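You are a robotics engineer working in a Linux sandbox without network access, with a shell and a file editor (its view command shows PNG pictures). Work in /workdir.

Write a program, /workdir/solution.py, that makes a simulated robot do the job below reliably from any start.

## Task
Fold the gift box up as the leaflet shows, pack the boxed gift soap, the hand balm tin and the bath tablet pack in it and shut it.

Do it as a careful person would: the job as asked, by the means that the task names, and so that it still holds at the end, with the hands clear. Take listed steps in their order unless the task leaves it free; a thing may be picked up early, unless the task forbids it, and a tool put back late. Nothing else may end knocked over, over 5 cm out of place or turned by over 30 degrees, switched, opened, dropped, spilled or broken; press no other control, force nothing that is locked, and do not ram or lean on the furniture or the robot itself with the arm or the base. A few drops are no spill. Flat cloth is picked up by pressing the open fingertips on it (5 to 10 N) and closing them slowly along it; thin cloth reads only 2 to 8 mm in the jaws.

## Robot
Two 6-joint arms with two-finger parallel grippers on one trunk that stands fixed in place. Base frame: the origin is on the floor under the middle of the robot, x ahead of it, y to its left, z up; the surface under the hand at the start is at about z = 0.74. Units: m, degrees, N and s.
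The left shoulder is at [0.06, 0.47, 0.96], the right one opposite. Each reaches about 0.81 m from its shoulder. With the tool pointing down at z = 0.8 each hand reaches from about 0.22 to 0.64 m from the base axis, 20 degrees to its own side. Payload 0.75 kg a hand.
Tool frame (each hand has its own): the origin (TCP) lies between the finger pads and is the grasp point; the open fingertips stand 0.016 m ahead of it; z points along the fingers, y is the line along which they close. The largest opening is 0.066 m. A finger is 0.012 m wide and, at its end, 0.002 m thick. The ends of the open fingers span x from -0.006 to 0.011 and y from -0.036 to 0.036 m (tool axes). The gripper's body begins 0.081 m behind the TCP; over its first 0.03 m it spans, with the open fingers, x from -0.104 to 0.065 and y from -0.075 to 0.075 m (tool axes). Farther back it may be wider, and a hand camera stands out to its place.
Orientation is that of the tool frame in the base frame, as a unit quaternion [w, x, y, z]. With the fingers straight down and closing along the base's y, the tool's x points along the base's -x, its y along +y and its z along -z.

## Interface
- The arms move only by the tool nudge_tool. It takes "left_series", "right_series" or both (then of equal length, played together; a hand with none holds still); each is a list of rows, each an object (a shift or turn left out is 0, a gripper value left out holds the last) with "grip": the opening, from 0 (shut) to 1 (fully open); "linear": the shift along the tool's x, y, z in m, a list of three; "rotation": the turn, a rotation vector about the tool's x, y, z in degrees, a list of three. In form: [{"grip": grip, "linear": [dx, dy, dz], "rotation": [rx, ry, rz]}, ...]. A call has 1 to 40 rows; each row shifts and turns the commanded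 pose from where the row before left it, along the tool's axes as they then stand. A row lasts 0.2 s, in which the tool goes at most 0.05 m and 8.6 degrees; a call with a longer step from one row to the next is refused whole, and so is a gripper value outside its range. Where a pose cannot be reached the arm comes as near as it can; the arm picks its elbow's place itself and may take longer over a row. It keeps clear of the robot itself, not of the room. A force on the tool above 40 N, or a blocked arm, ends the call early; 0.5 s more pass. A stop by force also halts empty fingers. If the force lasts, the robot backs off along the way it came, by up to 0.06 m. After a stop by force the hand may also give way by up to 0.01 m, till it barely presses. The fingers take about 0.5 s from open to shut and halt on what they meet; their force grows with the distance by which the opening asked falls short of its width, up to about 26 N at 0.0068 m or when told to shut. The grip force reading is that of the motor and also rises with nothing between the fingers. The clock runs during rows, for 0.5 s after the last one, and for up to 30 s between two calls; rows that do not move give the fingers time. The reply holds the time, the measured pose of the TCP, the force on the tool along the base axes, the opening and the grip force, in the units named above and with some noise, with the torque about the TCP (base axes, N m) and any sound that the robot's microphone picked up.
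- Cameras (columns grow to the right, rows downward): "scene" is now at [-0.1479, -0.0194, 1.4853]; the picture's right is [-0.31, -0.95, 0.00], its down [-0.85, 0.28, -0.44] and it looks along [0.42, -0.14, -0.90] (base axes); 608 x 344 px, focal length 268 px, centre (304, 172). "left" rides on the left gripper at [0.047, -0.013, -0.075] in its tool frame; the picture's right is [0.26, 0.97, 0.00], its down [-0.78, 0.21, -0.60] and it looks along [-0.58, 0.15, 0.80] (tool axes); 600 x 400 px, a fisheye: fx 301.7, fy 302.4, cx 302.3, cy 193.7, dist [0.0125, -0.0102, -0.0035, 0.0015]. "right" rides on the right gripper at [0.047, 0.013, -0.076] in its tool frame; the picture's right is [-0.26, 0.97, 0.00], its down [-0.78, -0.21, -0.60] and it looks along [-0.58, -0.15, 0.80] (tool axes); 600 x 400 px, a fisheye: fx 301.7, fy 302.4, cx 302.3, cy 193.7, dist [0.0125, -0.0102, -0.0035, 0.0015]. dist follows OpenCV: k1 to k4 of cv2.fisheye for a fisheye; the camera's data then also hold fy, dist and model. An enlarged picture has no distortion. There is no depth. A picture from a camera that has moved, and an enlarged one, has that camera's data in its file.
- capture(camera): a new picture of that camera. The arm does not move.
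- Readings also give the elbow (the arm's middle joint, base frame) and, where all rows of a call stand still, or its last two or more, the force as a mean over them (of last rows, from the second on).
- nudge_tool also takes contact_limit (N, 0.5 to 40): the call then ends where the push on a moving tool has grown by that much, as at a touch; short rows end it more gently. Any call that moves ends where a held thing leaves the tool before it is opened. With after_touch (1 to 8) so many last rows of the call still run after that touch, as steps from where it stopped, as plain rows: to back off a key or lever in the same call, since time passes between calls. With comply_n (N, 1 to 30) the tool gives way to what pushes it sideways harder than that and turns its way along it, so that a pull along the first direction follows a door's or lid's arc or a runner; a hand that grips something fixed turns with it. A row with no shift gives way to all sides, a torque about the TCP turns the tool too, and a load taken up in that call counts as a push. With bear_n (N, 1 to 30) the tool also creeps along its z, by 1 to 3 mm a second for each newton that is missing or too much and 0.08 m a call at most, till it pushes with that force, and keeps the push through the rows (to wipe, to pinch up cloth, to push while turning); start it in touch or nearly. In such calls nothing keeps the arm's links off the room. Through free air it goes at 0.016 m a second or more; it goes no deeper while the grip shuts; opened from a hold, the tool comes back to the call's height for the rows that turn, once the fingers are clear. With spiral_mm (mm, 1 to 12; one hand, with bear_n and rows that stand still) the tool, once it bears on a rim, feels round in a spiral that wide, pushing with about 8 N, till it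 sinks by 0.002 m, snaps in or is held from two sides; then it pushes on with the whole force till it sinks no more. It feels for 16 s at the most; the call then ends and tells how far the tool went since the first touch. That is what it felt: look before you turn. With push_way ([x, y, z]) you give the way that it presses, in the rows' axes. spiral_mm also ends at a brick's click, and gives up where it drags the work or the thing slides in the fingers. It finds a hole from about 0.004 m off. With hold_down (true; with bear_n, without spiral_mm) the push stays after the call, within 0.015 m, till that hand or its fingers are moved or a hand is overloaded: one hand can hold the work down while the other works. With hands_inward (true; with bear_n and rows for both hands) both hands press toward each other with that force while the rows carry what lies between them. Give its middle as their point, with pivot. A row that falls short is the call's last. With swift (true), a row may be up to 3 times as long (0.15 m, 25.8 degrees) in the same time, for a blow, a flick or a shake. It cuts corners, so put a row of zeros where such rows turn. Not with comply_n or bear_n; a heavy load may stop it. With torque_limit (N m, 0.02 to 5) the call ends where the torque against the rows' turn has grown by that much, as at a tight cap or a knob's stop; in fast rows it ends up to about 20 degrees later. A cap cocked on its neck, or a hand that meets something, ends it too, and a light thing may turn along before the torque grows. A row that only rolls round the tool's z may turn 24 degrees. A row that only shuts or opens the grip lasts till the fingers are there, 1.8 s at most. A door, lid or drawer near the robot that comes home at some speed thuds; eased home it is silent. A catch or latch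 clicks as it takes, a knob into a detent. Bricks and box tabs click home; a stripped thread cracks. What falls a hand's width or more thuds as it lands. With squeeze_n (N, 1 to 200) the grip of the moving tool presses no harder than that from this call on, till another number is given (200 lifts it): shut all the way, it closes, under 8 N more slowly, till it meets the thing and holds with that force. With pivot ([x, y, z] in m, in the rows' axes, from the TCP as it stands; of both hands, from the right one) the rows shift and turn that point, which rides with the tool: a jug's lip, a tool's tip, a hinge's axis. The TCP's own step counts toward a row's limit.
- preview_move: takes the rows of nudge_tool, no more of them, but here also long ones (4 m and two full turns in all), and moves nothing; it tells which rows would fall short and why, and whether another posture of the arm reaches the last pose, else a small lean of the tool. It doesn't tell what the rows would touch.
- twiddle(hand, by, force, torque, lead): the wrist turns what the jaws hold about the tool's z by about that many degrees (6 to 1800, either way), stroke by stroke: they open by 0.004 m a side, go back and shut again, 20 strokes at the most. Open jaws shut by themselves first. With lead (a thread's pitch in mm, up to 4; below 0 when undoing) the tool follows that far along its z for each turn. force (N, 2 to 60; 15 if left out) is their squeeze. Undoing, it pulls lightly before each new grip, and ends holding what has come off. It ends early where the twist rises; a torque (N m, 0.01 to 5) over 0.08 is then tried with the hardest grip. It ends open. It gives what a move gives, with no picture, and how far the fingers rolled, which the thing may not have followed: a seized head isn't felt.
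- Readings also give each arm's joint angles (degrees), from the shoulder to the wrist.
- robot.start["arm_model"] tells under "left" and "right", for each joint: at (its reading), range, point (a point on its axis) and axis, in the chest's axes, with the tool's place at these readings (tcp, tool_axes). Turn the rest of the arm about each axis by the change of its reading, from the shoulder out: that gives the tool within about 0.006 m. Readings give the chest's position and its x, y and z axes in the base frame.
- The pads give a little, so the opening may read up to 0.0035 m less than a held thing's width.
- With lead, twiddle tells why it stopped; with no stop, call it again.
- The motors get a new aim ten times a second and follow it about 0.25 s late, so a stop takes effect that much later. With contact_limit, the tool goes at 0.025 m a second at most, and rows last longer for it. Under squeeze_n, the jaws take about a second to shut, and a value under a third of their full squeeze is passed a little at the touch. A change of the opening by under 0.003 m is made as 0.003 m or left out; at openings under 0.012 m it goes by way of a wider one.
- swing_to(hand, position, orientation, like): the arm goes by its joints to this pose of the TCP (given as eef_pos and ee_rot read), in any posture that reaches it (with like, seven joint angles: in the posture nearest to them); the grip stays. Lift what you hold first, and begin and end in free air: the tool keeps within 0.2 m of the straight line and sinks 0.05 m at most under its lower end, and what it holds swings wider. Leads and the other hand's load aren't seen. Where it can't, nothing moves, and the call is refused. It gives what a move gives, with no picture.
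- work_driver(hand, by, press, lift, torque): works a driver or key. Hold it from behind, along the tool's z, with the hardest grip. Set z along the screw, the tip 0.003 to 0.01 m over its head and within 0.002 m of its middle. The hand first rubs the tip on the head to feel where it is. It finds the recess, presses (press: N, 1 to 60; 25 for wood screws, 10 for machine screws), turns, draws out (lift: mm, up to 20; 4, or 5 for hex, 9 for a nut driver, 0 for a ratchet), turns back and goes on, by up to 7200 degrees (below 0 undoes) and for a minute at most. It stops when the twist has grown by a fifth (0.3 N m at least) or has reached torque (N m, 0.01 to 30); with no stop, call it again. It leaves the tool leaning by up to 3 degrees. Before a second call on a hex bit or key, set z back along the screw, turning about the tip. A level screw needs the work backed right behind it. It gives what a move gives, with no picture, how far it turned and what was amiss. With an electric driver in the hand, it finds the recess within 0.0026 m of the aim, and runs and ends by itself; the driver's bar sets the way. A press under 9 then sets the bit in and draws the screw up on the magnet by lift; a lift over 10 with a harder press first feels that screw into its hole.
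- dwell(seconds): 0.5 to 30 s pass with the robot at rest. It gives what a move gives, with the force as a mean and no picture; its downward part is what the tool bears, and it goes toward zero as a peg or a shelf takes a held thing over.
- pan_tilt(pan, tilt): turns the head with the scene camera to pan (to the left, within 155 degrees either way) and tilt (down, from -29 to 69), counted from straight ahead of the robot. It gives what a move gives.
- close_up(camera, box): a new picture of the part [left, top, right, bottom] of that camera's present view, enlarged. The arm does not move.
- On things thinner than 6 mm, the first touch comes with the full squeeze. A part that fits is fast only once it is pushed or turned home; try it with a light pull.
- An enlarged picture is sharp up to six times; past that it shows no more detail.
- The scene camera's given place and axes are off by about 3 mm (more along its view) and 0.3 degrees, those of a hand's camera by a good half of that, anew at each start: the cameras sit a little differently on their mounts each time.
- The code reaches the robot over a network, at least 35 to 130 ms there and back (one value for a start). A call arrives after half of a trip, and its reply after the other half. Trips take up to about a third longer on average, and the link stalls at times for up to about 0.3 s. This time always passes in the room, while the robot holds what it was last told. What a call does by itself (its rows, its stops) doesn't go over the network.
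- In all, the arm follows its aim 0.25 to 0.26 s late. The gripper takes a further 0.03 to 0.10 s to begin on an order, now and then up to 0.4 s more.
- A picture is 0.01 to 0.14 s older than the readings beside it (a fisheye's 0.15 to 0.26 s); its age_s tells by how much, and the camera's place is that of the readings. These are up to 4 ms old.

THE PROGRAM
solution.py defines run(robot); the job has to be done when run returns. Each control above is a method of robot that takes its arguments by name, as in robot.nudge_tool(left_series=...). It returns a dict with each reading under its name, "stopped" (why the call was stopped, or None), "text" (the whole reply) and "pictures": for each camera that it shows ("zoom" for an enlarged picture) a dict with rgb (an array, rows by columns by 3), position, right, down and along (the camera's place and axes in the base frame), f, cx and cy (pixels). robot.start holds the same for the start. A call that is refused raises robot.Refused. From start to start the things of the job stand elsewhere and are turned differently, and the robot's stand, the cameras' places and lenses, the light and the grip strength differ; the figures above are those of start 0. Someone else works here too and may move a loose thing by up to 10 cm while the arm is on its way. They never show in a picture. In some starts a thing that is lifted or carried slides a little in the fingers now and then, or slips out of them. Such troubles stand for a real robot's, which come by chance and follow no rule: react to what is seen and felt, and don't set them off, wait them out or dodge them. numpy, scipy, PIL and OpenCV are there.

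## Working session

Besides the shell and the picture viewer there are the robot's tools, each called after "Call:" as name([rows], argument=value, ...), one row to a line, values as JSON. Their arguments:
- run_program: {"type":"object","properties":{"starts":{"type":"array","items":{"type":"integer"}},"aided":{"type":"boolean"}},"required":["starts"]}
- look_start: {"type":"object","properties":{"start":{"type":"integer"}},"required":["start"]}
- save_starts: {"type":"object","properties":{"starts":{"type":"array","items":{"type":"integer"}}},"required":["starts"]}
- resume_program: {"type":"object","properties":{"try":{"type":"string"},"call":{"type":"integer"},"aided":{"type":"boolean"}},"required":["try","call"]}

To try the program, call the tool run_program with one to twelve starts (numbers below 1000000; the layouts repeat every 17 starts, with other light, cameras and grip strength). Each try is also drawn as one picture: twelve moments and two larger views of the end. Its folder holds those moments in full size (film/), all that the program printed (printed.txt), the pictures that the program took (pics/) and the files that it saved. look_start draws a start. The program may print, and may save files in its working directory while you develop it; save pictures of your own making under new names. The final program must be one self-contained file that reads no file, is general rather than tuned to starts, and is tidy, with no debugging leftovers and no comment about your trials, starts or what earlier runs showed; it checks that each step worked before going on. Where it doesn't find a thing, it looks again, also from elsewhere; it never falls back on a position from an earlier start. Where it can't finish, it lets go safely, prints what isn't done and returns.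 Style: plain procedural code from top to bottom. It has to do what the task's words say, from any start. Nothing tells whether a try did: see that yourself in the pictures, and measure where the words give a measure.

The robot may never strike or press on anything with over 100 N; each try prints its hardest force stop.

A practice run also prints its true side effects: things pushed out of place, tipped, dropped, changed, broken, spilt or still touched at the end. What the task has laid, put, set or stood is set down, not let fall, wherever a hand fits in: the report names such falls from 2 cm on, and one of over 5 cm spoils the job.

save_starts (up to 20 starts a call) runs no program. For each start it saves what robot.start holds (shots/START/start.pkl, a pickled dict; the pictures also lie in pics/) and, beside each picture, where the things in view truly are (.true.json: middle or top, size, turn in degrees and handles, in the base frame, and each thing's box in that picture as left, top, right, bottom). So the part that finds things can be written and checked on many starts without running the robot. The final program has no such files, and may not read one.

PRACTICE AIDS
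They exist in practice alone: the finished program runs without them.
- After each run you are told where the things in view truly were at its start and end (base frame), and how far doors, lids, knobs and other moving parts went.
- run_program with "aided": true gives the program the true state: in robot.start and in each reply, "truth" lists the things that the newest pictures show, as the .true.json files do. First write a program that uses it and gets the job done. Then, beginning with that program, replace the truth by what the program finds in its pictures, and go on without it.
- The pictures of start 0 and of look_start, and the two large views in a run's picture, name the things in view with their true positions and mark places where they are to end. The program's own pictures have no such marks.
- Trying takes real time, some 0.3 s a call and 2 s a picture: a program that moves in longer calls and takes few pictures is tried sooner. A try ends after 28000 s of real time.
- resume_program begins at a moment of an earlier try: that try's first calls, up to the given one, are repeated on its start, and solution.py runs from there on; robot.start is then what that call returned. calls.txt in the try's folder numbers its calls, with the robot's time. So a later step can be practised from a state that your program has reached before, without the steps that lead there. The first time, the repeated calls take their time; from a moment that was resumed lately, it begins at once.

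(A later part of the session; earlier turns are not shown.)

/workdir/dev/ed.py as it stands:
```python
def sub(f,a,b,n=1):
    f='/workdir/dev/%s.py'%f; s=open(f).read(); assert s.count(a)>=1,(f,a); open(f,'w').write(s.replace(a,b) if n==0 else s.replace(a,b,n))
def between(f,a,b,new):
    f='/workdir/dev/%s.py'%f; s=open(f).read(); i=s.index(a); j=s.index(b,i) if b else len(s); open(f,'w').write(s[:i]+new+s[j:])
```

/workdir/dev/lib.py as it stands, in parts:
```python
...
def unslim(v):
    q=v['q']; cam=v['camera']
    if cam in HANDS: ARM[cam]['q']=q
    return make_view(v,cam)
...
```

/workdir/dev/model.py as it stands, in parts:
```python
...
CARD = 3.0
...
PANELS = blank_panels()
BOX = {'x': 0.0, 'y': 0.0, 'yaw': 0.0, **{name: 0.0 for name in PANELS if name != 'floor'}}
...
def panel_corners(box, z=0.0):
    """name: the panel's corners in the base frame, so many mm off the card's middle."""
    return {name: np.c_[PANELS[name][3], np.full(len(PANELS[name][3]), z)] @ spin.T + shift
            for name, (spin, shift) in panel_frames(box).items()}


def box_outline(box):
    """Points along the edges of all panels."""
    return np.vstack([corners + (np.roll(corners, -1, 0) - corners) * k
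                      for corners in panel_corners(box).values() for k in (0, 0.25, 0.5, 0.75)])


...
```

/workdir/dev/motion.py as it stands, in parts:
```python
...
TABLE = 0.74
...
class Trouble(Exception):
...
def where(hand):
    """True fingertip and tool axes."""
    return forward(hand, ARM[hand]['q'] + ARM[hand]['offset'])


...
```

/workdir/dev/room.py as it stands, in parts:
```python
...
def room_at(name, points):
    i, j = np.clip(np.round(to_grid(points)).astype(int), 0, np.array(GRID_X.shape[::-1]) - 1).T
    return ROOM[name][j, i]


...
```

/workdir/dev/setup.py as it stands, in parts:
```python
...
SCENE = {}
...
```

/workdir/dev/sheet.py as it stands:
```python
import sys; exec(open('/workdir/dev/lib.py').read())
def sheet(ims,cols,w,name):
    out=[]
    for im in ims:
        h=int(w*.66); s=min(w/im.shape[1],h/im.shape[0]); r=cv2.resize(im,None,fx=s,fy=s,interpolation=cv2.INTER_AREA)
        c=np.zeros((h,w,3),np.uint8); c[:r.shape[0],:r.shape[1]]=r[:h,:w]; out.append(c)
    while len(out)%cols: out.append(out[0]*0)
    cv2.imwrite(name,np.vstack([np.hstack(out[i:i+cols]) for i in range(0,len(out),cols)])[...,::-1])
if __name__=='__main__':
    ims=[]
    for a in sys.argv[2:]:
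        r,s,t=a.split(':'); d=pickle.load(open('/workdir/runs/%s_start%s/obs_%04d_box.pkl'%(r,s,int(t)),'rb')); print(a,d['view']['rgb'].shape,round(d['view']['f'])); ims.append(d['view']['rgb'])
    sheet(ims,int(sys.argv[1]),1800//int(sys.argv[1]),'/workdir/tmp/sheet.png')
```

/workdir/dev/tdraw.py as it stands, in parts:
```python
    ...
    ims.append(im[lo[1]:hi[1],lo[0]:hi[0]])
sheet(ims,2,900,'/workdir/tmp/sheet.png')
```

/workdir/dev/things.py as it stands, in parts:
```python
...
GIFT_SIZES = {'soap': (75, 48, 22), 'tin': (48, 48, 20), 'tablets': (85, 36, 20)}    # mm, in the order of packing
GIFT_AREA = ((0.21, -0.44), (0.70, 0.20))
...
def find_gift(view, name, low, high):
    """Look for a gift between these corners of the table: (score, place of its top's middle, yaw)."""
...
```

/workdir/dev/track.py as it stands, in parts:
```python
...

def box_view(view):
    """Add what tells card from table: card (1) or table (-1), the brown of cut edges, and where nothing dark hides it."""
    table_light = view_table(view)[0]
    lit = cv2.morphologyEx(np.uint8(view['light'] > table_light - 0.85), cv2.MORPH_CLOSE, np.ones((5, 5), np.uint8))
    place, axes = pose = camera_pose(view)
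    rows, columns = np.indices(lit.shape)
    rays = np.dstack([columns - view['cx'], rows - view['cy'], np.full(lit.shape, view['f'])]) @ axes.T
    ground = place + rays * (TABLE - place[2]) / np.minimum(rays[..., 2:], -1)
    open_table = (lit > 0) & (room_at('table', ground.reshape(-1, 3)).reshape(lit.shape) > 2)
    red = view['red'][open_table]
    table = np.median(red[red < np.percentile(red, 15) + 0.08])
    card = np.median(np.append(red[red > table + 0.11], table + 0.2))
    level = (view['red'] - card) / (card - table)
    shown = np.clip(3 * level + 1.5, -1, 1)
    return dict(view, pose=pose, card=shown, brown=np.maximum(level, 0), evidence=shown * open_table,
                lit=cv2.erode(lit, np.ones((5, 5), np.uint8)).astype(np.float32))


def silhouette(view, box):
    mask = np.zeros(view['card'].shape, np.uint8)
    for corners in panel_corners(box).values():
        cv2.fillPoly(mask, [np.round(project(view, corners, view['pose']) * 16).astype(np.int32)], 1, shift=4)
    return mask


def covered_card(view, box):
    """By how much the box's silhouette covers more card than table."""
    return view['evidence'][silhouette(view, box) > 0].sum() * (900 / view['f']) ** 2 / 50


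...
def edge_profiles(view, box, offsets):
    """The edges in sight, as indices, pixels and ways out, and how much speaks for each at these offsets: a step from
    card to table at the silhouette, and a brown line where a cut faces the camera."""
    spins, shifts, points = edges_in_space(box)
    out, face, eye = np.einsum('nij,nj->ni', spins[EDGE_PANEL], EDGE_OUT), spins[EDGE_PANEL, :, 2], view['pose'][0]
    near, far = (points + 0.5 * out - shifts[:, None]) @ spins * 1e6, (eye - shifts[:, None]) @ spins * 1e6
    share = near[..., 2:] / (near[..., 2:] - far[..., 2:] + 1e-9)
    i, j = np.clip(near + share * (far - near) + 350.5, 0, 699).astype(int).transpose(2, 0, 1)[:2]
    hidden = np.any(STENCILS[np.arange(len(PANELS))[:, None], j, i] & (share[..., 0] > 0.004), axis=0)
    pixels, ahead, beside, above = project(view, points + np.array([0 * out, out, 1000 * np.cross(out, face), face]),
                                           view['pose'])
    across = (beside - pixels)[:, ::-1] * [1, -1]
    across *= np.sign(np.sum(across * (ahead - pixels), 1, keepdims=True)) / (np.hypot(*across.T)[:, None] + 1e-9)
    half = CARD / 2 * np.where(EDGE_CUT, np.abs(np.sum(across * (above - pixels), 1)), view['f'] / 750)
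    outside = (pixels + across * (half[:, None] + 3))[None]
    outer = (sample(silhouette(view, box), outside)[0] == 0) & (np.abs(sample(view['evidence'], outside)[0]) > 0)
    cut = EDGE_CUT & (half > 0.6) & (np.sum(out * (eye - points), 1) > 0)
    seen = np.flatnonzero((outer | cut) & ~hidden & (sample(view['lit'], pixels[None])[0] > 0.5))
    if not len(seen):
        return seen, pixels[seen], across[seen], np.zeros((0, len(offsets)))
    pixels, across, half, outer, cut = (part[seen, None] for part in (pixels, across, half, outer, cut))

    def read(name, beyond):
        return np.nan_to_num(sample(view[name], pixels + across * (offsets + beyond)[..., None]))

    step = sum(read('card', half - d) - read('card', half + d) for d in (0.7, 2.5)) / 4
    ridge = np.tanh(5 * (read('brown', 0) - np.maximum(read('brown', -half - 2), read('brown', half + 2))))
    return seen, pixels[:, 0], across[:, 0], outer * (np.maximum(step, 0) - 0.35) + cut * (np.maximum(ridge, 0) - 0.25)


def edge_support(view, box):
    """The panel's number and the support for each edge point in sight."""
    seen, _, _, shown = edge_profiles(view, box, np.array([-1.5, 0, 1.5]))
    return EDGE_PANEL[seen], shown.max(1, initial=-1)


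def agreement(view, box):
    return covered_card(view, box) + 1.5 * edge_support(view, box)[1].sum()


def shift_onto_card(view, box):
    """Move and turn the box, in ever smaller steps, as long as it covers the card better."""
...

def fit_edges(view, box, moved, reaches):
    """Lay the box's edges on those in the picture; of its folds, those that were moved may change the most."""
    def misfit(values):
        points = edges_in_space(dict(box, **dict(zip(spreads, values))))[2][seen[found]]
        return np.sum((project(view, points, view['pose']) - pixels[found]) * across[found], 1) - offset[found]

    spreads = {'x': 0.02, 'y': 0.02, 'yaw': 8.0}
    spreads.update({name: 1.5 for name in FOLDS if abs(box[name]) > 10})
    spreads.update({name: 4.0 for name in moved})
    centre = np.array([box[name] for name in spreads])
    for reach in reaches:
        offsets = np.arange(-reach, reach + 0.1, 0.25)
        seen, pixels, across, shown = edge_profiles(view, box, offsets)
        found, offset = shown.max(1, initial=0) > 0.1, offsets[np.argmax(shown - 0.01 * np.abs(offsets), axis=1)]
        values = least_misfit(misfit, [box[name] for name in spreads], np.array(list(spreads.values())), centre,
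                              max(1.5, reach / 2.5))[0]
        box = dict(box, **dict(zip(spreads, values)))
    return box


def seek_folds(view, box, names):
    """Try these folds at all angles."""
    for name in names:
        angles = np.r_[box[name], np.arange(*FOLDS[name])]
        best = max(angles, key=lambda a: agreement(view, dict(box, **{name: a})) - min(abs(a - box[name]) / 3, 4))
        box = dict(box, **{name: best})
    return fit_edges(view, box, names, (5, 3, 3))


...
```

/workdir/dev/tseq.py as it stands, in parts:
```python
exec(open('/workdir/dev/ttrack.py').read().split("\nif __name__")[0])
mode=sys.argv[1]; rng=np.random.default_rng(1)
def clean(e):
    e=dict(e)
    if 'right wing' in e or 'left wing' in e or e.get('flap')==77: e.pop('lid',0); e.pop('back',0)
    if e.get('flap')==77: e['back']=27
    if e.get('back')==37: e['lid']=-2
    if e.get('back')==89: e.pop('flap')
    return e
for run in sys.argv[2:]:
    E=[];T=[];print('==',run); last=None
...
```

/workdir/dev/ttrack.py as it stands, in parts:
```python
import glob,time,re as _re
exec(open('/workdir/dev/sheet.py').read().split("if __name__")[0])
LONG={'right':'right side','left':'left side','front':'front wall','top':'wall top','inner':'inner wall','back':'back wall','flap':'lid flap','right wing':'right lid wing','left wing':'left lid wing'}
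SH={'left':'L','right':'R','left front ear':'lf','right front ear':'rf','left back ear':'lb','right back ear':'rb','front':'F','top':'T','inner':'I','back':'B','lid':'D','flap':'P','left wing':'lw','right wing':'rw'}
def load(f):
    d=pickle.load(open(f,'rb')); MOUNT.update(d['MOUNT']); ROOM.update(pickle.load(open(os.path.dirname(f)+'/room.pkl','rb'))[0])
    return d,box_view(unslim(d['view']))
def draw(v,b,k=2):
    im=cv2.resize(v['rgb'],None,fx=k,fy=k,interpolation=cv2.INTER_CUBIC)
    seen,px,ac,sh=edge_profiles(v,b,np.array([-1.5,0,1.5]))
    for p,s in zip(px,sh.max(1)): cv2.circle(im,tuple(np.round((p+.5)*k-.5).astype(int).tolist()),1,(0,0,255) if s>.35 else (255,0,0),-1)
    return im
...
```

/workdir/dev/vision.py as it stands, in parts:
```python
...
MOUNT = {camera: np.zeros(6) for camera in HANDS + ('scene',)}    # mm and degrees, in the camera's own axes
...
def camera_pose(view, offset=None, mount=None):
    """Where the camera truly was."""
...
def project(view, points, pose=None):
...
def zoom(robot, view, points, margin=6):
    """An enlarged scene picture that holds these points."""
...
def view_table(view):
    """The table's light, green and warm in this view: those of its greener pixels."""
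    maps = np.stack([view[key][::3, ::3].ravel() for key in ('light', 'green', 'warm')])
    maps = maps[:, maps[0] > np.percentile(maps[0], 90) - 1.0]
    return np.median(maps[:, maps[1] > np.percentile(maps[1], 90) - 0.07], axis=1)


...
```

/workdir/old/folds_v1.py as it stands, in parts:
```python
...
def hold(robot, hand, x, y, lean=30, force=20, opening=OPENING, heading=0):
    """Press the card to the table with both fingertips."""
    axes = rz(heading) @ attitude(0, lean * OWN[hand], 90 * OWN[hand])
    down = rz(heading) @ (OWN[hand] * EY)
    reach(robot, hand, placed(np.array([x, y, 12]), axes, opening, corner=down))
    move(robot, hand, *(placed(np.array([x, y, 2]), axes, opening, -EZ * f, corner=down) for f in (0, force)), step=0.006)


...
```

```bash
cd /workdir; sed -i "s/^mode=sys.argv\[1\];/SCENE['view']=None; mode=sys.argv[1];/" dev/tseq.py; export OMP_NUM_THREADS=1; python3 dev/tseq.py seq 062_start10 062_start16 061_start5  061_start15 > tmp/a.txt 2>&1 & python3 dev/tseq.py seq 062_start9 062_start13 061_start10 061_start1 > tmp/b.txt 2>&1; wait; cat tmp/a.txt tmp/b.txt; python3 dev/tseq.py fail 062_start10 062_start16 061_start5 > tmp/a.txt 2>&1 & python3 dev/tseq.py move 062_start9 062_start13 061_start15 > tmp/b.txt 2>&1; wait; cat tmp/a.txt tmp/b.txt
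```

```text
== 062_start10
0623 [ 1.5 -0.   0.6] 235 0.97 rf 83/89 lf 82/90 | F=89 T=76 I=103
0636 [ 1.6 -0.2  0.6] 232 0.97 rf 82/89 lf 82/90 | F=90 T=90 I=90
0648 [ 1.2 -0.   0.7] 260 0.97 rf 82/89 lf 82/90 |
0677 [ 0.9  0.3 -0.3] 234 0.97 rf 82/89 lf 83/90 | B=37
0700 [1.  0.8 0.4] 237 0.98 rf 82/89 lf 83/90 | rw=0
0722 [ 0.9 -0.4  0.3] 235 0.97 rf 82/89 lf 83/90 | rw=17
0731 [1.3 0.  0.3] 239 0.97 rf 82/89 lf 83/90 |
0744 [ 0.7 -0.5  0.2] 286 0.97 rw 15/73 |
0750 [0.7 0.  0.2] 254 0.98 rf 83/89 lf 79/90 |
0771 [ 1.1  0.  -0.1] 255 0.98 rf 83/89 lf 79/90 | rw=92
0794 [1.4 0.1 0.4] 286 0.98 rf 83/89 lf 79/90 | lw=72
0802 [1.5 0.1 0.4] 295 0.97 rf 84/89 lf 79/90 |
0813 [1.2 0.3 0.5] 307 0.94 lf 79/90 |
0819 [ 1.7 -0.1 -0.3] 274 0.95 rf 83/89 lf 78/90 |
0839 [1.3 0.4 0.1] 269 0.96 rf 83/89 lf 78/90 | lw=94
0862 [1.1 0.6 0.2] 272 0.97 rf 83/89 lf 78/90 | P=78 B=30
0880 [1.4 0.5 0.2] 278 0.97 rf 83/89 lf 78/90 |
0891 [ 1.2 -0.1 -0.3] 311 0.98 rf 82/89 lf 78/90 |
0915 [ 1.2 -0.  -0.3] 310 0.98 rf 81/89 lf 79/90 |
0941 [ 1.2 -0.1 -0.3] 307 0.98 rf 81/89 lf 79/90 |
0964 [ 1.2 -0.  -0.3] 307 0.98 rf 81/89 lf 79/90 |
0989 [ 1.7  1.7 -0.5] 165 0.95 | B=93 D=58
1016 [2.3 4.3 0.1] 202 0.95 F 85/90 P 77/88 | B=92 D=85 P=77
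mean [0.68 0.03 0.13] sd [0.55 0.63 0.31] n 66 cpu 0.9 max 3.9
== 062_start16
0515 [ 0.1 -0.5  0. ] 235 0.95 rf 83/89 | F=89 T=76 I=103
0529 [ 0.2 -0.5  0.1] 230 0.97 rf 81/89 lf 82/89 | F=90 T=90 I=90
0545 [ 0.3 -0.4  0. ] 261 0.98 rf 82/89 lf 82/89 |
0562 [0.6 0.2 0.4] 258 0.98 rf 82/89 lf 83/89 |
0591 [ 0.2 -0.3  0.6] 215 0.97 rf 82/89 lf 82/89 | B=37
0604 [0.1 0.3 0.7] 222 0.97 rf 83/89 lf 83/89 |
0615 [0.5 0.1 0.7] 281 0.95 rf 82/89 lf 82/89 |
0622 [0.1 0.6 0.9] 223 0.97 rf 82/89 lf 82/89 |
0644 [0.4 0.4 0.7] 239 0.94 rf 82/89 lf 82/89 | rw=73
0652 [0.2 0.1 0.6] 248 0.92 rf 81/89 lf 81/89 |
0663 [ 0.1 -0.5  0.4] 305 0.96 rf 82/89 lf 81/89 |
0669 [ 0.1 -0.3  0.7] 251 0.96 rf 82/89 lf 80/89 |
0690 [-0.1  0.   0.6] 250 0.98 rf 82/89 lf 80/89 | rw=90
0699 [0.  0.1 0.6] 250 0.97 rf 82/89 lf 80/89 |
0709 [-0.2 -0.3  0.1] 269 0.94 lf 78/89 |
0716 [0.5 0.4 0.2] 232 0.96 rf 82/89 lf 78/89 |
0738 [ 0.2 -0.4 -0. ] 262 0.95 rf 82/89 lf 78/89 | lw=73
0760 [ 0.2 -0.2  0.6] 253 0.95 rf 82/89 lf 78/89 | lw=98
0770 [ 0.3 -0.1  0.6] 262 0.95 rf 82/89 lf 78/89 |
0788 [ 0.5 -0.2  0.6] 271 0.98 rf 82/89 lf 78/89 |
0809 [ 0.2 -0.   0.8] 276 0.98 rf 82/89 lf 78/89 | P=77 B=29
0828 [0.3 0.1 0.8] 278 0.99 rf 83/89 lf 78/89 |
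0839 [ 0.4  0.4 -0.2] 307 0.97 rf 82/89 lf 78/89 |
0847 [ 0.4  0.5 -0.1] 308 0.97 rf 81/89 lf 78/89 |
0871 [ 0.4  0.4 -0.1] 308 0.97 rf 80/89 lf 78/89 |
0894 [ 0.4  0.4 -0.2] 304 0.97 rf 80/89 lf 78/89 |
0919 [ 0.5 -0.   0.6] 302 0.97 rf 80/89 lf 79/89 |
0943 [-0.   2.1  0.2] 167 0.97 rb 84/90 | B=92 D=57
0971 [1.5 4.1 0.2] 215 0.92 F 84/90 P 81/88 lf 79/90 | B=92 D=85 P=81
mean [-0.07 -0.09  0.28] sd [0.52 0.7  0.32] n 64 cpu 0.7 max 4.2
== 061_start5
0615 [1.1 0.5 0.4] 227 0.95 rf 82/90 | F=90 T=76 I=103
0628 [1.2 0.5 0.5] 227 0.96 rf 81/90 lf 82/90 | F=90 T=90 I=90
0646 [1.6 0.4 0.5] 261 0.98 rf 82/90 lf 82/90 |
0659 [2.2 0.1 0.3] 293 0.97 lf 81/90 |
0668 [2.3 0.5 0.3] 256 0.98 rf 82/90 lf 81/90 |
0697 [1.2 0.4 0.1] 214 0.93 rf 82/90 lf 81/90 | B=38
0713 [1.7 0.6 0.1] 219 0.93 rf 84/90 lf 81/90 |
0733 [ 1.3 -0.4  0.1] 206 0.94 rf 82/90 lf 81/90 |
0754 [ 1.1 -0.6  0.1] 217 0.90 rf 82/90 lf 81/90 | rw=73
0764 [1.1 0.3 0.2] 238 0.87 rf 82/90 lf 81/90 |
0775 [ 1.9 -0.4 -0. ] 275 0.88 lf 78/90 |
0782 [ 1.8 -0.2 -0. ] 244 0.88 rf 82/90 lf 78/90 |
0804 [2.  0.4 0.8] 243 0.93 rf 82/90 lf 78/90 | rw=95
0813 [2.1 0.9 0.8] 245 0.93 rf 83/90 lf 78/90 |
0831 [ 1.4 -0.   0.5] 240 0.91 rf 82/90 lf 78/90 |
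0853 [ 1.4 -0.5  0.7] 264 0.94 rf 82/90 lf 78/90 | lw=74
0873 [1.5 0.1 0.3] 252 0.92 rf 82/90 lf 79/90 | lw=74
0896 [ 0.9 -3.2  2. ] 250 0.88 rf 82/90 lf 79/90 | lw=62
0910 [ 1.6 -0.   0.5] 237 0.93 rf 81/90 lf 79/90 |
0933 [2.1 0.7 0.8] 240 0.97 rf 83/90 lf 79/90 |
0954 [1.8 0.  0.3] 232 0.98 rf 83/90 lf 79/90 |
0982 [ 1.3 -2.7  1.5] 273 0.96 rf 83/90 lf 79/90 | lw=61
0997 [ 1.4 -2.2  1.3] 281 0.98 lf 79/90 |
1019 [1.8 0.3 1. ] 283 0.99 rf 85/90 lf 79/90 |
1041 [2.  1.2 1. ] 290 0.98 rf 85/90 lf 79/90 |
1066 [1.6 2.2 0.8] 294 0.97 rf 84/90 lf 79/90 |
1080 [1.2 2.7 0.4] 321 0.94 |
1091 [1.1 2.9 0.4] 294 0.96 rf 83/90 lf 79/90 |
1104 [ 2.   2.9 -0.5] 325 0.92 |
1113 [ 2.   3.5 -0.4] 286 0.93 F 85/90 rf 81/90 lb 89/84 lf 79/90 |
mean [1.31 0.29 0.43] sd [0.54 0.99 0.42] n 78 cpu 0.5 max 2.9
== 061_start15
0605 [ 0.3 -0.6  0.1] 247 0.96 rf 85/90 lf 76/90 | F=89 T=76 I=103
0619 [ 0.3 -0.7  0.1] 240 0.95 rf 85/90 lf 76/90 | F=89 T=90 I=90
0632 [-0.  -0.6  0.2] 293 0.96 rf 85/90 lf 85/90 |
0661 [-0.2 -0.6  0.3] 270 0.97 rf 85/90 lf 85/90 | B=38
0683 [-0.2 -0.8  0. ] 269 0.97 rf 85/90 lf 85/90 | rw=-0
0705 [ 0.5 -0.5  0.4] 280 0.94 rf 85/90 lf 85/90 | rw=70
0724 [ 0.5 -0.7  0.1] 294 0.96 rf 85/90 lf 85/90 | rw=96
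0746 [-0.  -1.  -0.2] 317 0.98 rf 85/90 lf 85/90 | lw=73
0765 [ 0.1 -1.9  0.5] 306 0.92 B 26/14 D -2/12 rf 85/90 | lw=56
0789 [-0.7 -2.3  1.4] 313 0.97 B 9/0 D -2/7 rf 85/90 | lw=58
mean [ 0.36 -0.6   0.31] sd [0.34 0.41 0.31] n 51 cpu 0.5 max 3.2
== 062_start9
0557 [ 0.4 -0.  -0.1] 233 0.96 rf 84/90 lf 85/90 | F=90 T=76 I=103
0570 [ 0.5 -0.1 -0.1] 231 0.94 rf 83/90 lf 84/90 | F=90 T=90 I=90
0582 [ 0.5  0.1 -0.1] 259 0.98 rf 83/90 lf 85/90 |
0611 [ 0.3 -0.2  0.1] 253 0.98 rf 83/90 lf 85/90 | B=38
0635 [0.4 0.  0. ] 256 0.96 rf 83/90 lf 85/90 | rw=0
0657 [ 0.6 -0.1 -0. ] 251 0.98 rf 83/90 lf 85/90 | rw=72
0676 [ 0.1  0.2 -0.7] 256 0.97 rf 83/90 lf 85/90 | rw=97
0699 [ 0.5 -1.1 -0.8] 285 0.97 rf 83/90 lf 85/90 | lw=73
0709 [ 0.7 -0.6 -0.8] 289 0.98 rf 82/90 lf 84/90 |
0722 [ 0.2 -0.4 -0.1] 317 0.97 lf 84/90 |
0728 [ 0.1 -0.3 -0. ] 286 0.97 rf 82/90 lf 83/90 |
0751 [0.7 0.3 0.1] 279 0.95 rf 82/90 lf 83/90 | lw=97
0774 [-0.1  0.2 -0.3] 278 0.93 rf 82/90 lf 83/90 | P=79 B=31
0796 [-0.3  0.  -0.3] 286 0.94 rf 81/90 lf 82/90 |
0807 [-0.1 -0.5 -0.4] 306 0.96 rf 80/90 lf 82/90 |
0836 [-0.  -0.5 -0.4] 308 0.96 rf 79/90 lf 82/90 |
0863 [-0.2  0.3 -0.8] 301 0.97 rf 79/90 lf 82/90 |
0887 [-0.2  0.3 -0.7] 299 0.97 rf 78/90 lf 82/90 |
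0912 [ 0.5  1.5 -0.9] 167 0.95 | B=92 D=59
0940 [ 1.3  3.6 -0.5] 212 0.91 F 85/90 P 82/88 rf 77/90 | B=92 D=85 P=82
mean [-0.02 -0.14 -0.33] sd [0.43 0.66 0.26] n 58 cpu 0.8 max 4.4
== 062_start13
0503 [ 0.9 -0.1 -0.2] 228 0.97 rf 82/89 lf 82/90 | F=90 T=76 I=103
0523 [ 0.9 -0.3 -0.2] 225 0.96 rf 81/89 lf 82/90 | F=90 T=90 I=90
0546 [ 0.5 -0.4  0.6] 224 0.96 rf 80/89 lf 82/90 | F=90 T=90 I=90
0560 [ 0.5 -0.5  0.6] 225 0.97 rf 79/89 lf 83/90 | F=90 T=90 I=90
0575 [ 0.2 -0.4  0.6] 269 0.97 rf 81/89 lf 83/90 |
0592 [ 0.2 -0.8  0.1] 261 0.98 rf 81/89 lf 83/90 |
0622 [ 0.1 -0.7  0.4] 216 0.95 rf 81/89 lf 83/90 | B=38
0645 [ 1.1 -0.6  0.5] 233 0.93 rf 81/89 lf 83/90 | rw=76
0654 [ 1.2 -0.8  0.5] 239 0.92 rf 81/89 lf 83/90 |
0672 [ 0.4 -0.1  0.5] 250 0.98 rf 81/89 lf 78/90 |
0694 [ 0.3 -0.5  0.3] 249 0.98 rf 81/89 lf 78/90 | rw=96
0702 [ 0.5 -0.3  0.3] 250 0.97 rf 81/89 lf 78/90 |
0721 [ 0.4 -0.5  0.3] 239 0.98 rf 81/89 lf 78/90 |
0743 [ 1.2 -0.3  0.8] 269 0.98 rf 81/89 lf 78/90 | lw=74
0752 [ 1.  -0.8  0.8] 264 0.98 rf 80/89 lf 78/90 |
0770 [ 0.8 -0.5  0.2] 261 0.97 rf 79/89 lf 79/90 |
0791 [ 0.4 -0.4  0.6] 256 0.97 rf 79/89 lf 79/90 | lw=96
0814 [ 0.7 -0.4  0.3] 258 0.96 rf 79/89 lf 79/90 | P=78 B=30
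0835 [ 0.7 -0.6  0.2] 270 0.95 rf 79/89 lf 79/90 |
0847 [-0.5 -0.5  0.7] 307 0.98 rf 79/89 lf 79/90 |
0872 [-0.5 -0.3  0.7] 306 0.98 rf 79/89 lf 79/90 |
0896 [-0.5 -0.3  0.7] 305 0.98 rf 79/89 lf 79/90 |
0922 [ 0.5 -0.6  0.6] 301 0.98 rf 79/89 lf 79/90 |
0947 [0.8 1.7 0.3] 163 0.95 rb 85/90 | B=93 D=56
0974 [1.1 3.  0.3] 203 0.92 P 82/88 rf 77/89 lf 79/90 | B=92 D=86 P=82
mean [ 0.35 -0.33  0.35] sd [0.46 0.6  0.24] n 59 cpu 0.8 max 4.8
== 061_start10
0587 [0.7 0.  0.3] 239 0.96 rf 83/89 lf 84/90 | F=90 T=76 I=103
0600 [ 0.9 -0.1  0.4] 235 0.95 rf 82/89 lf 84/90 | F=90 T=90 I=90
0611 [1.5 0.8 0.5] 261 0.98 rf 82/89 lf 84/90 |
0640 [ 0.4 -0.   0.5] 233 0.98 rf 82/89 lf 85/90 | B=37
0664 [0.4 0.2 0.5] 238 0.98 rf 82/89 lf 85/90 | rw=-0
0686 [0.6 0.  0.3] 232 0.98 rf 82/89 lf 85/90 | rw=19
0695 [0.8 0.1 0.1] 244 0.97 rf 83/89 lf 85/90 |
0707 [ 1.2 -0.2 -0. ] 283 0.97 rw 16/72 |
0713 [1.2 0.1 0.1] 254 0.98 rf 82/89 lf 80/90 |
0734 [0.8 0.9 0.6] 255 0.98 rf 82/89 lf 80/90 | rw=95
0756 [ 1.2  0.7 -0.3] 287 0.98 rf 82/89 lf 80/90 | lw=73
0764 [ 1.   0.5 -0.3] 288 0.98 rf 83/89 lf 80/90 |
0774 [ 1.1  0.2 -0.2] 321 0.97 lf 80/90 |
0780 [ 1.4  0.7 -0.1] 287 0.98 rf 82/89 lf 80/90 |
0801 [ 0.7  0.9 -0. ] 266 0.98 rf 82/89 lf 80/90 | lw=73
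0824 [ 1.  -0.1  0.6] 278 0.97 rf 82/89 lf 80/90 | lw=60
0851 [ 0.5 -1.4  1.5] 279 0.98 rf 82/89 lf 80/90 | lw=60
mean [0.59 0.05 0.22] sd [0.37 0.38 0.33] n 56 cpu 0.8 max 3.8
== 061_start1
0092 [0.6 0.3 0. ] 311 0.80 |
0104 [-0.3 -0.3  0.2] 365 0.73 |
0113 the gift box cannot be made out
0113 [0. 0. 0.] 317 0.66 |
0130 [-0.  -0.3 -0.2] 365 0.77 |
0442 [ 0.6 -0.2 -0.1] 245 1.00 lb -40/-36 | R=92
0453 [ 0.2  0.2 -0.2] 256 0.97 lb -40/-36 |
0459 [ 0.2  0.2 -0.2] 214 0.98 lb -41/-36 |
mean [ 0.34  0.01 -0.09] sd [0.35 0.3  0.26] n 38 cpu 0.9 max 8.9
== 062_start10
0750 [-0.1 -0.5 -0.2] rw 73/15 | rw
1016 [-0.  -0.1 -0.1] P 82/77 | B D P
mean [-0.01 -0.04 -0.  ] sd [0.1  0.16 0.06] n 21 cpu 0.5 max 3.3
== 062_start16
0971 [-0.1 -0.6  0. ] lf 91/79 | B D P
mean [ 0.01 -0.05  0.01] sd [0.14 0.19 0.03] n 20 cpu 0.4 max 2.8
== 061_start5
0163 [0.2 0.1 0. ] rf -4/0 | R rf rb
0615 [-0.  -0.1 -0. ] lf 82/86 | F T I
0782 [-0.   0.1  0. ] rw 27/74 | rw
mean [ 0.01 -0.02  0.01] sd [0.06 0.12 0.04] n 18 cpu 0.3 max 1.8
== 062_start9
mean [ 0.   -0.01  0.  ] sd [0.01 0.03 0.01] n 20 cpu 0.6 max 3.4
== 062_start13
mean [-0. -0.  0.] sd [0.01 0.05 0.01] n 20 cpu 0.5 max 2.9
== 061_start15
mean [-0.  0.  0.] sd [0.01 0.01 0.  ] n 17 cpu 0.4 max 2.3
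```

```bash
cd /workdir; cat > tmp/d2.py <<'E'
exec(open('/workdir/dev/ttrack.py').read().split("\nif __name__")[0])
ims=[]
d,v=load('/workdir/runs/061_start1/obs_0113_box.pkl'); ims.append(draw(v,d['true'],2))
d,v=load('/workdir/runs/061_start1/obs_0104_box.pkl'); ims.append(np.dstack([np.uint8(127+120*v['evidence'])]*3))
d,v=load('/workdir/runs/062_start10/obs_0744_box.pkl')
for a in (73,15):
    b=fit_edges(v,dict(d['true'],**{'right wing':a}),['right wing'],(5,3,3)); print(b['right wing'],agreement(v,b),covered_card(v,b))
    p,s=edge_support(v,b); print(np.round(s[p==list(PANELS).index('right wing')],1))
    im=draw(v,b,5); p=project(v,panel_corners(b)['right wing'],v['pose'])*5; lo=np.maximum(p.min(0)-100,0).astype(int); hi=(p.max(0)+100).astype(int)
    ims.append(im[lo[1]:hi[1],lo[0]:hi[0]])
sheet(ims,2,800,'/workdir/tmp/sheet.png')
E
python3 tmp/d2.py
```

```text
72.65824468533906 1656.4269 1473.7864
[0.2 0.4 0.5 0.5 0.4 0.4 0.5 0.4 0.4 0.4 0.4 0.5 0.5 0.2 0.2 0.2 0.2 0.2
 0.2 0.2 0.2 0.2 0.3 0.2 0.2 0.1 0.2 0.2 0.5 0.5 0.5 0.4 0.5 0.4 0.4 0.4
 0.4 0.4]
14.711973861833963 1656.2245 1471.2505
[ 0.4  0.5  0.5  0.5  0.5  0.5  0.5  0.5  0.5  0.5  0.4  0.5  0.4  0.4
  0.4  0.4  0.4  0.5  0.4  0.5  0.4  0.4  0.4  0.5  0.5  0.5  0.5 -0.2
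 -0.   0.2  0.3  0.4  0.4  0.4  0.4  0.4  0.4]
```

View /workdir/tmp/sheet.png

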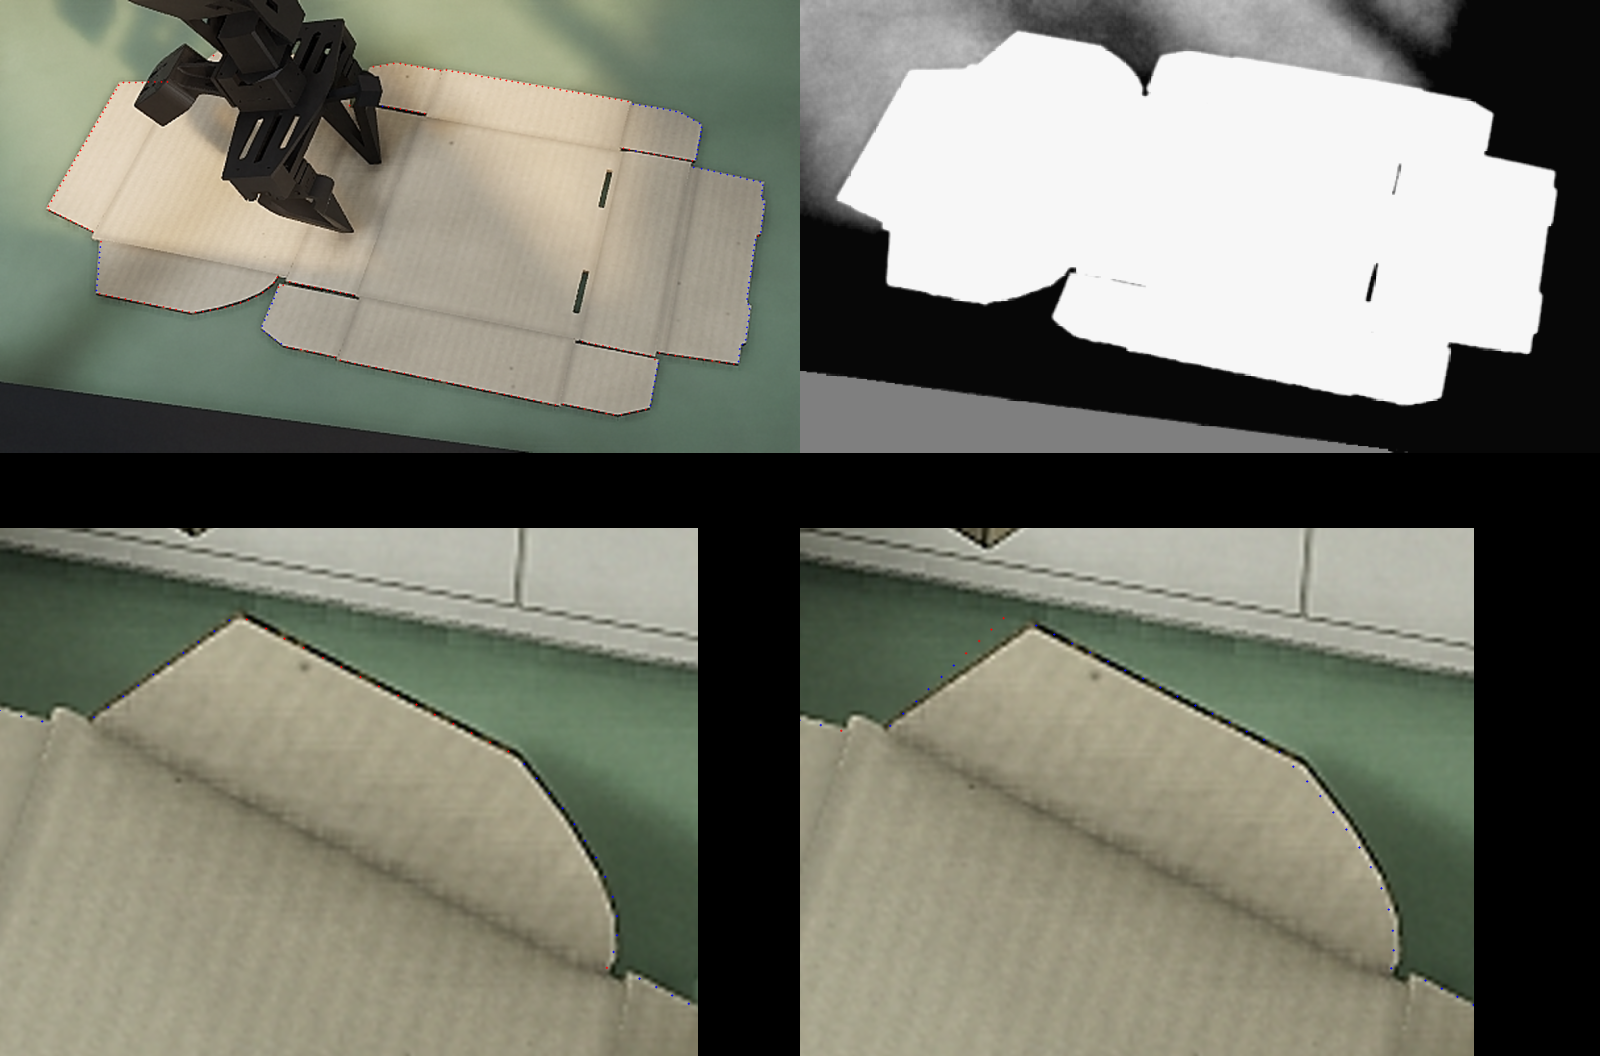

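```bash
cd /workdir && python3 - <<'E'
exec(open('dev/ed.py').read())
between('track',"def box_view","def silhouette",'''def box_view(view):
    """Add where nothing dark hides the box, and where card (1) or table (-1) shows in front of the table."""
    table_light, table_green, _ = view_table(view)
    lit = cv2.morphologyEx(np.uint8(view['light'] > table_light - 0.85), cv2.MORPH_CLOSE, np.ones((5, 5), np.uint8))
    place, axes = pose = camera_pose(view)
    rows, columns = np.indices(lit.shape)
    rays = np.dstack([columns - view['cx'], rows - view['cy'], np.full(lit.shape, view['f'])]) @ axes.T
    ground = place + rays * (TABLE - place[2]) / np.minimum(rays[..., 2:], -1)
    on_table = room_at('table', ground.reshape(-1, 3)).reshape(lit.shape) > 2
    return dict(view, pose=pose, card=np.clip((table_green - 0.08 - view['green']) / 0.05, -1, 1) * lit * on_table,
                lit=cv2.erode(lit, np.ones((5, 5), np.uint8)).astype(np.float32))


''')
sub('track',"view['evidence']","view['card']",0)
between('track',"    step = sum(read('card'","    return seen, pixels[:, 0], across[:, 0], outer",'''    step = np.tanh(sum(read('red', half - d) - read('red', half + d) for d in (0.7, 2.5)) / 0.25)
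    brown = read('red', 0) - np.maximum(read('red', -half - 2), read('red', half + 2))
    dark = np.minimum(read('light', -half - 2), read('light', half + 2)) - read('light', 0)
    ridge = np.tanh(20 * np.maximum(brown, 0) + 2 * np.maximum(dark, 0))
''')
sub('track',"cut * (np.maximum(ridge, 0) - 0.25)","cut * (ridge - 0.2 * half)")
sub('track',"    half = CARD / 2 * np.where(EDGE_CUT, np.abs(np.sum(across * (above - pixels), 1)), view['f'] / 750)\n",
"    half = CARD / 2 * (np.abs(np.sum(across * (above - pixels), 1)) + ~EDGE_CUT * np.sum(across * (ahead - pixels), 1))\n")
sub('track',"def fit_edges",'''def free_folds(box):
    """The folds that the rolled front wall or the upright back wall does not hold."""
    held = ('left', 'right', 'front', 'left front ear', 'right front ear') if box['inner'] > 80 else ()
    return [name for name in FOLDS if name not in held and not ('back ear' in name and box['back'] > 80)]


def fit_edges''')
sub('track',"""    spreads.update({name: 1.5 for name in FOLDS if abs(box[name]) > 10})
    spreads.update({name: 4.0 for name in moved})
""","""    spreads.update({name: 4.0 if name in moved else 1.5 if abs(box[name]) > 10 else 0.3 for name in free_folds(box)
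                    if name in moved or abs(box[name]) > 1})
""")
between('track',"def seek_folds",None,'''def merit(view, box, guess):
    """The picture's agreement, less a little for each fold that is far from the guess."""
    return agreement(view, box) - sum(min(abs(box[name] - guess[name]) / 3, 6) for name in FOLDS)


def seek_folds(view, box, names):
    """Try these folds at all angles."""
    for name in names:
        tried = [box] + [dict(box, **{name: angle}) for angle in np.arange(*FOLDS[name])]
        box = max(tried, key=lambda other: merit(view, other, box))
    return fit_edges(view, box, names, (5, 3, 3))


def fit_box(view, guess, moved):
    """(merit, box): the box's place and folds as the picture shows them, beginning with this guess."""
    moved = [name for name in free_folds(guess) if name in moved]
    box = seek_folds(view, fit_edges(view, shift_onto_card(view, guess), moved, (10, 5)), moved)
    panels, support = edge_support(view, box)
    amiss = [name for k, name in enumerate(PANELS)
             if name in free_folds(box) and np.sum(support[panels == k] < 0) > max(7, 0.55 * np.sum(panels == k))]
    box = seek_folds(view, box, amiss) if amiss else box
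    return merit(view, box, guess), box


def observe(robot, *outcomes):
    """Look where the box is and how it is folded; the outcomes are angles that the last move may have left."""
    moved = [name for outcome in outcomes for name in outcome]
    for margin in (8, 8, 45, 8, 90, 8):
        guesses = [dict(BOX, **outcome) for outcome in outcomes + ({},)]
        view = box_view(zoom(robot, SCENE['view'], np.vstack([box_outline(guess) for guess in guesses]), margin))
        box = max((fit_box(view, guess, moved) for guess in guesses), key=lambda fit: fit[0])[1]
        support = edge_support(view, box)[1]
        clear = np.sum(support > 0) > max(70, 0.7 * len(support))
        seen_box(view, box, support, outcomes)  # DEBUG
        if clear and margin < 10 and np.hypot(box['x'] - BOX['x'], box['y'] - BOX['y']) < 0.025:
            return BOX.update(box)
        if np.sum(support > 0) > max(50, 0.4 * len(support)):
            BOX.update({name: box[name] for name in PLACE})
    raise Trouble('the gift box cannot be made out')
''')
sub('tseq',"    return e\n","""    if e.get('inner',0)>80: e.update({'left':90,'right':90,'left front ear':90,'right front ear':90})
    if e.get('back',0)>80: e.update({'left back ear':90,'right back ear':90,'back':90})
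    if e.get('lid',0)>80: e.update(lid=91)
    return e
seen_box=lambda *a:None
""")
sub('ttrack',"(0,0,255) if s>.35","(0,0,255) if s>0")
E
export OMP_NUM_THREADS=1; python3 dev/tseq.py seq 062_start10 062_start16 061_start5  061_start15 > tmp/a.txt 2>&1 & python3 dev/tseq.py seq 062_start9 062_start13 061_start10 061_start1 > tmp/b.txt 2>&1; wait; cat tmp/a.txt tmp/b.txt | head -70
```

```text
== 062_start10
0989 [ 2.1  2.2 -0.1] 175 0.94 B 94/90 D 58/61 | B=94 D=58 lb=90 rb=90
1016 [ 1.7 -0.1 -0.1] 204 0.82 P 72/88 | B=88 D=90 P=72 lb=90 rb=90
mean [ 0.57 -0.09  0.17] sd [0.6  0.39 0.32] n 66 cpu 0.7 max 4.0
== 062_start16
0943 [0.2 2.2 0.5] 179 0.92 | B=93 D=57 lb=90 rb=90
0971 [ 1.  -0.9  0.1] 211 0.82 P 83/88 | B=87 D=91 P=83 lb=90 rb=90
mean [-0.01 -0.16  0.22] sd [0.43 0.51 0.33] n 64 cpu 0.7 max 3.9
== 061_start5
0668 [2.2 0.8 0.3] 258 0.98 |
mean [1.15 0.2  0.42] sd [0.53 0.6  0.36] n 78 cpu 0.4 max 2.4
== 061_start15
0765 [ 1.  -1.8  0.7] 292 0.95 B 25/14 D -1/12 | lw=57
0789 [-0.1 -2.1  1.6] 295 0.94 B 8/0 D -1/7 | lw=60
mean [ 0.44 -0.41  0.34] sd [0.36 0.41 0.31] n 51 cpu 0.5 max 5.3
== 062_start9
0912 [ 0.6  1.5 -0.6] 176 0.90 | B=93 D=59 lb=90 rb=90
0940 [ 0.4 -1.2 -0.6] 212 0.84 | B=87 D=91 P=85 lb=90 rb=90
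mean [-0.28 -0.22 -0.33] sd [0.4  0.47 0.28] n 58 cpu 0.7 max 3.9
== 062_start13
0947 [0.9 1.9 0.6] 178 0.91 B 93/90 | B=93 D=56 lb=90 rb=90
0974 [0.3 0.2 0.2] 214 0.84 P 83/88 | B=89 D=89 P=83 lb=90 rb=90
mean [ 0.04 -0.48  0.32] sd [0.48 0.51 0.22] n 59 cpu 0.7 max 3.6
== 061_start10
0851 [ 0.5 -0.9  1.4] 286 0.98 | lw=60
mean [0.51 0.05 0.26] sd [0.48 0.35 0.35] n 56 cpu 0.6 max 3.5
== 061_start1
0453 [ 0.2  0.  -0.1] 254 0.99 lb -40/-36 |
0459 [ 0.   0.2 -0.2] 214 0.99 lb -40/-36 |
mean [ 0.17 -0.06 -0.09] sd [0.38 0.3  0.26] n 38 cpu 0.5 max 3.1
```

```bash
cd /workdir && python3 - <<'E'
exec(open('dev/ed.py').read())
between('track',"def free_folds","def fit_edges",'''def free_folds(box):
    """The folds that the rolled front wall or the lid, pushed over, does not hold."""
    held = ('left', 'right', 'front', 'left front ear', 'right front ear') * int(box['inner'] > 80)
    held += ('back', 'left back ear', 'right back ear') * int(box['back'] > 85)
    return [name for name in FOLDS if name not in held]


''')
E
cat > dev/tgift.py <<'E'
exec(open('/workdir/dev/ttrack.py').read().split("\nif __name__")[0])
TRUE={'soap':'boxed gift soap','tin':'hand balm tin','tablets':'bath tablet pack'}
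for run in sys.argv[1:]:
  for f in sorted(glob.glob('/workdir/runs/%s/obs_*_gifts.pkl'%run)):
    d=pickle.load(open(f,'rb')); MOUNT.update(d['MOUNT']); BOX.update(d['BOX']); v=unslim(d['view']); s=f[14:-10]
    for n in GIFT_SIZES:
        sc,p,y=find_gift(v,n,*GIFT_AREA); t=[t for t in d['truth'] if t['name']==TRUE[n]]
        s+=' | %.2f'%sc
        if t: e=1000*(p[:2]-t[0]['centre'][:2]-d['d'][:2]); s+=' %.0f,%.0f,%.0f'%(*e,0 if n=='tin' else (y-t[0]['yaw']+90)%180-90)
    print(s)
E
export OMP_NUM_THREADS=1; python3 dev/tgift.py '062_*' > tmp/a.txt 2>&1 & python3 dev/tgift.py '061_*' > tmp/b.txt 2>&1; wait; cat tmp/a.txt tmp/b.txt | head -70
```

```text
062_start10/obs_0034 | 0.76 1,-0,-1 | 0.67 1,1,0 | 0.64 1,-0,0
062_start10/obs_0057 | 0.76 1,-0,-1 | 0.67 1,1,0 | 0.59 1,1,-1
062_start10/obs_0080 | 0.72 1,-0,0 | 0.67 1,1,0 | 0.59 1,1,-1
062_start10/obs_0098 | 0.72 1,-1,0 | 0.67 1,-0,0 | 0.60 1,1,-1
062_start10/obs_0122 | 0.72 1,-0,0 | 0.71 2,-0,0 | 0.59 1,-0,0
062_start10/obs_0891 | 0.74 1,-0,0 | 0.71 2,-0,0 | 0.61 1,-0,0
062_start10/obs_0915 | 0.72 3,1,-1 | 0.70 2,-0,0 | 0.61 1,1,-1
062_start10/obs_0941 | 0.81 3,1,0 | 0.78 3,-0,0 | 0.61 1,-0,0
062_start10/obs_0964 | 0.83 3,-0,0 | 0.78 3,-0,0 | 0.70 2,-0,1
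062_start13/obs_0034 | 0.65 -3,1,0 | 0.75 -2,-0,0 | 0.56 -3,-0,1
062_start13/obs_0059 | 0.64 -3,2,0 | 0.67 -4,-0,0 | 0.56 -3,-0,1
062_start13/obs_0082 | 0.64 -3,1,0 | 0.67 -4,-0,0 | 0.60 -6,1,0
062_start13/obs_0847 | 0.65 -3,2,0 | 0.67 -4,-0,0 | 0.60 -6,1,0
062_start13/obs_0872 | 0.66 1,-0,-1 | 0.67 -4,-0,0 | 0.60 -6,1,0
062_start13/obs_0896 | 0.74 1,-0,0 | 0.75 2,-0,0 | 0.57 -5,1,0
062_start13/obs_0922 | 0.75 2,-1,-1 | 0.76 2,-1,0 | 0.65 0,-0,0
062_start16/obs_0034 | 0.66 -1,-0,-1 | 0.65 -0,-0,0 | 0.53 -1,-0,-2
062_start16/obs_0058 | 0.67 -1,1,-1 | 0.65 -0,-0,0 | 0.54 -1,-0,-1
062_start16/obs_0081 | 0.67 -1,1,-1 | 0.67 -1,-0,0 | 0.53 -1,-0,-1
062_start16/obs_0839 | 0.67 -1,1,-1 | 0.67 -1,-0,0 | 0.54 -1,-0,-2
062_start16/obs_0847 | 0.70 -1,1,-2 | 0.67 -1,-0,0 | 0.54 -1,-0,-2
062_start16/obs_0871 | 0.69 2,-0,-1 | 0.67 -1,-0,0 | 0.54 -1,-0,-2
062_start16/obs_0894 | 0.76 3,-0,1 | 0.73 2,1,0 | 0.54 -1,-0,-2
062_start16/obs_0919 | 0.78 2,-0,0 | 0.73 2,-0,0 | 0.74 1,-0,3
062_start9/obs_0035 | 0.67 -1,0,0 | 0.60 -1,0,0 | 0.56 -1,0,0
062_start9/obs_0060 | 0.67 -1,0,0 | 0.60 -1,0,0 | 0.57 -2,0,0
062_start9/obs_0807 | 0.68 -1,0,0 | 0.60 -1,0,0 | 0.58 -1,0,0
062_start9/obs_0836 | 0.62 1,-1,-2 | 0.60 -1,0,0 | 0.58 -1,0,0
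062_start9/obs_0863 | 0.70 1,0,-1 | 0.71 2,0,0 | 0.57 -1,0,0
062_start9/obs_0887 | 0.71 1,0,0 | 0.72 2,0,0 | 0.53 1,-1,0
061_start1/obs_0035 | 0.76 1,0,1 | 0.67 -0,0,0 | 0.64 1,0,0
061_start1/obs_0060 | 0.75 1,0,1 | 0.72 1,0,0 | 0.64 1,0,0
061_start1/obs_0083 | 0.75 -0,0,1 | 0.72 1,0,0 | 0.64 1,0,0
061_start10/obs_0034 | 0.77 1,-0,-1 | 0.68 1,1,0 | 0.66 -0,-0,-1
061_start10/obs_0058 | 0.77 1,-0,0 | 0.68 1,1,0 | 0.60 -0,-0,0
061_start10/obs_0079 | 0.70 1,-0,-1 | 0.68 1,1,0 | 0.60 -0,-0,0
061_start10/obs_0103 | 0.70 1,-0,-1 | 0.69 1,-1,0 | 0.60 -0,-0,0
061_start13/obs_0034 | 0.65 -3,1,0 | 0.75 -2,-1,0 | 0.56 -3,-1,-1
061_start13/obs_0060 | 0.64 -3,1,0 | 0.67 -3,0,0 | 0.56 -2,-1,1
061_start13/obs_0085 | 0.64 -3,1,0 | 0.67 -3,-1,0 | 0.61 -6,0,1
061_start15/obs_0034 | 0.57 -1,1,-2 | 0.69 0,2,0 | 0.53 0,2,-1
061_start15/obs_0055 | 0.57 -1,1,-2 | 0.70 0,1,0 | 0.52 0,2,-1
061_start15/obs_0063 | 0.57 -1,1,-2 | 0.70 0,1,0 | 0.48 -1,1,1
061_start15/obs_0084 | 0.57 -1,1,-2 | 0.70 0,1,0 | 0.46 -1,1,0
061_start15/obs_0107 | 0.62 0,1,-1 | 0.70 0,1,0 | 0.46 -1,1,0
061_start5/obs_0034 | 0.67 2,0,0 | 0.61 1,1,0 | 0.46 0,1,2
061_start5/obs_0057 | 0.72 1,0,1 | 0.61 1,1,0 | 0.47 0,1,2
061_start5/obs_0079 | 0.69 2,0,1 | 0.61 1,1,0 | 0.47 0,1,2
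061_start5/obs_0104 | 0.69 2,0,1 | 0.61 1,1,0 | 0.41 2,2,2
061_start5/obs_0130 | 0.69 2,0,1 | 0.67 3,1,0 | 0.39 2,2,2
```

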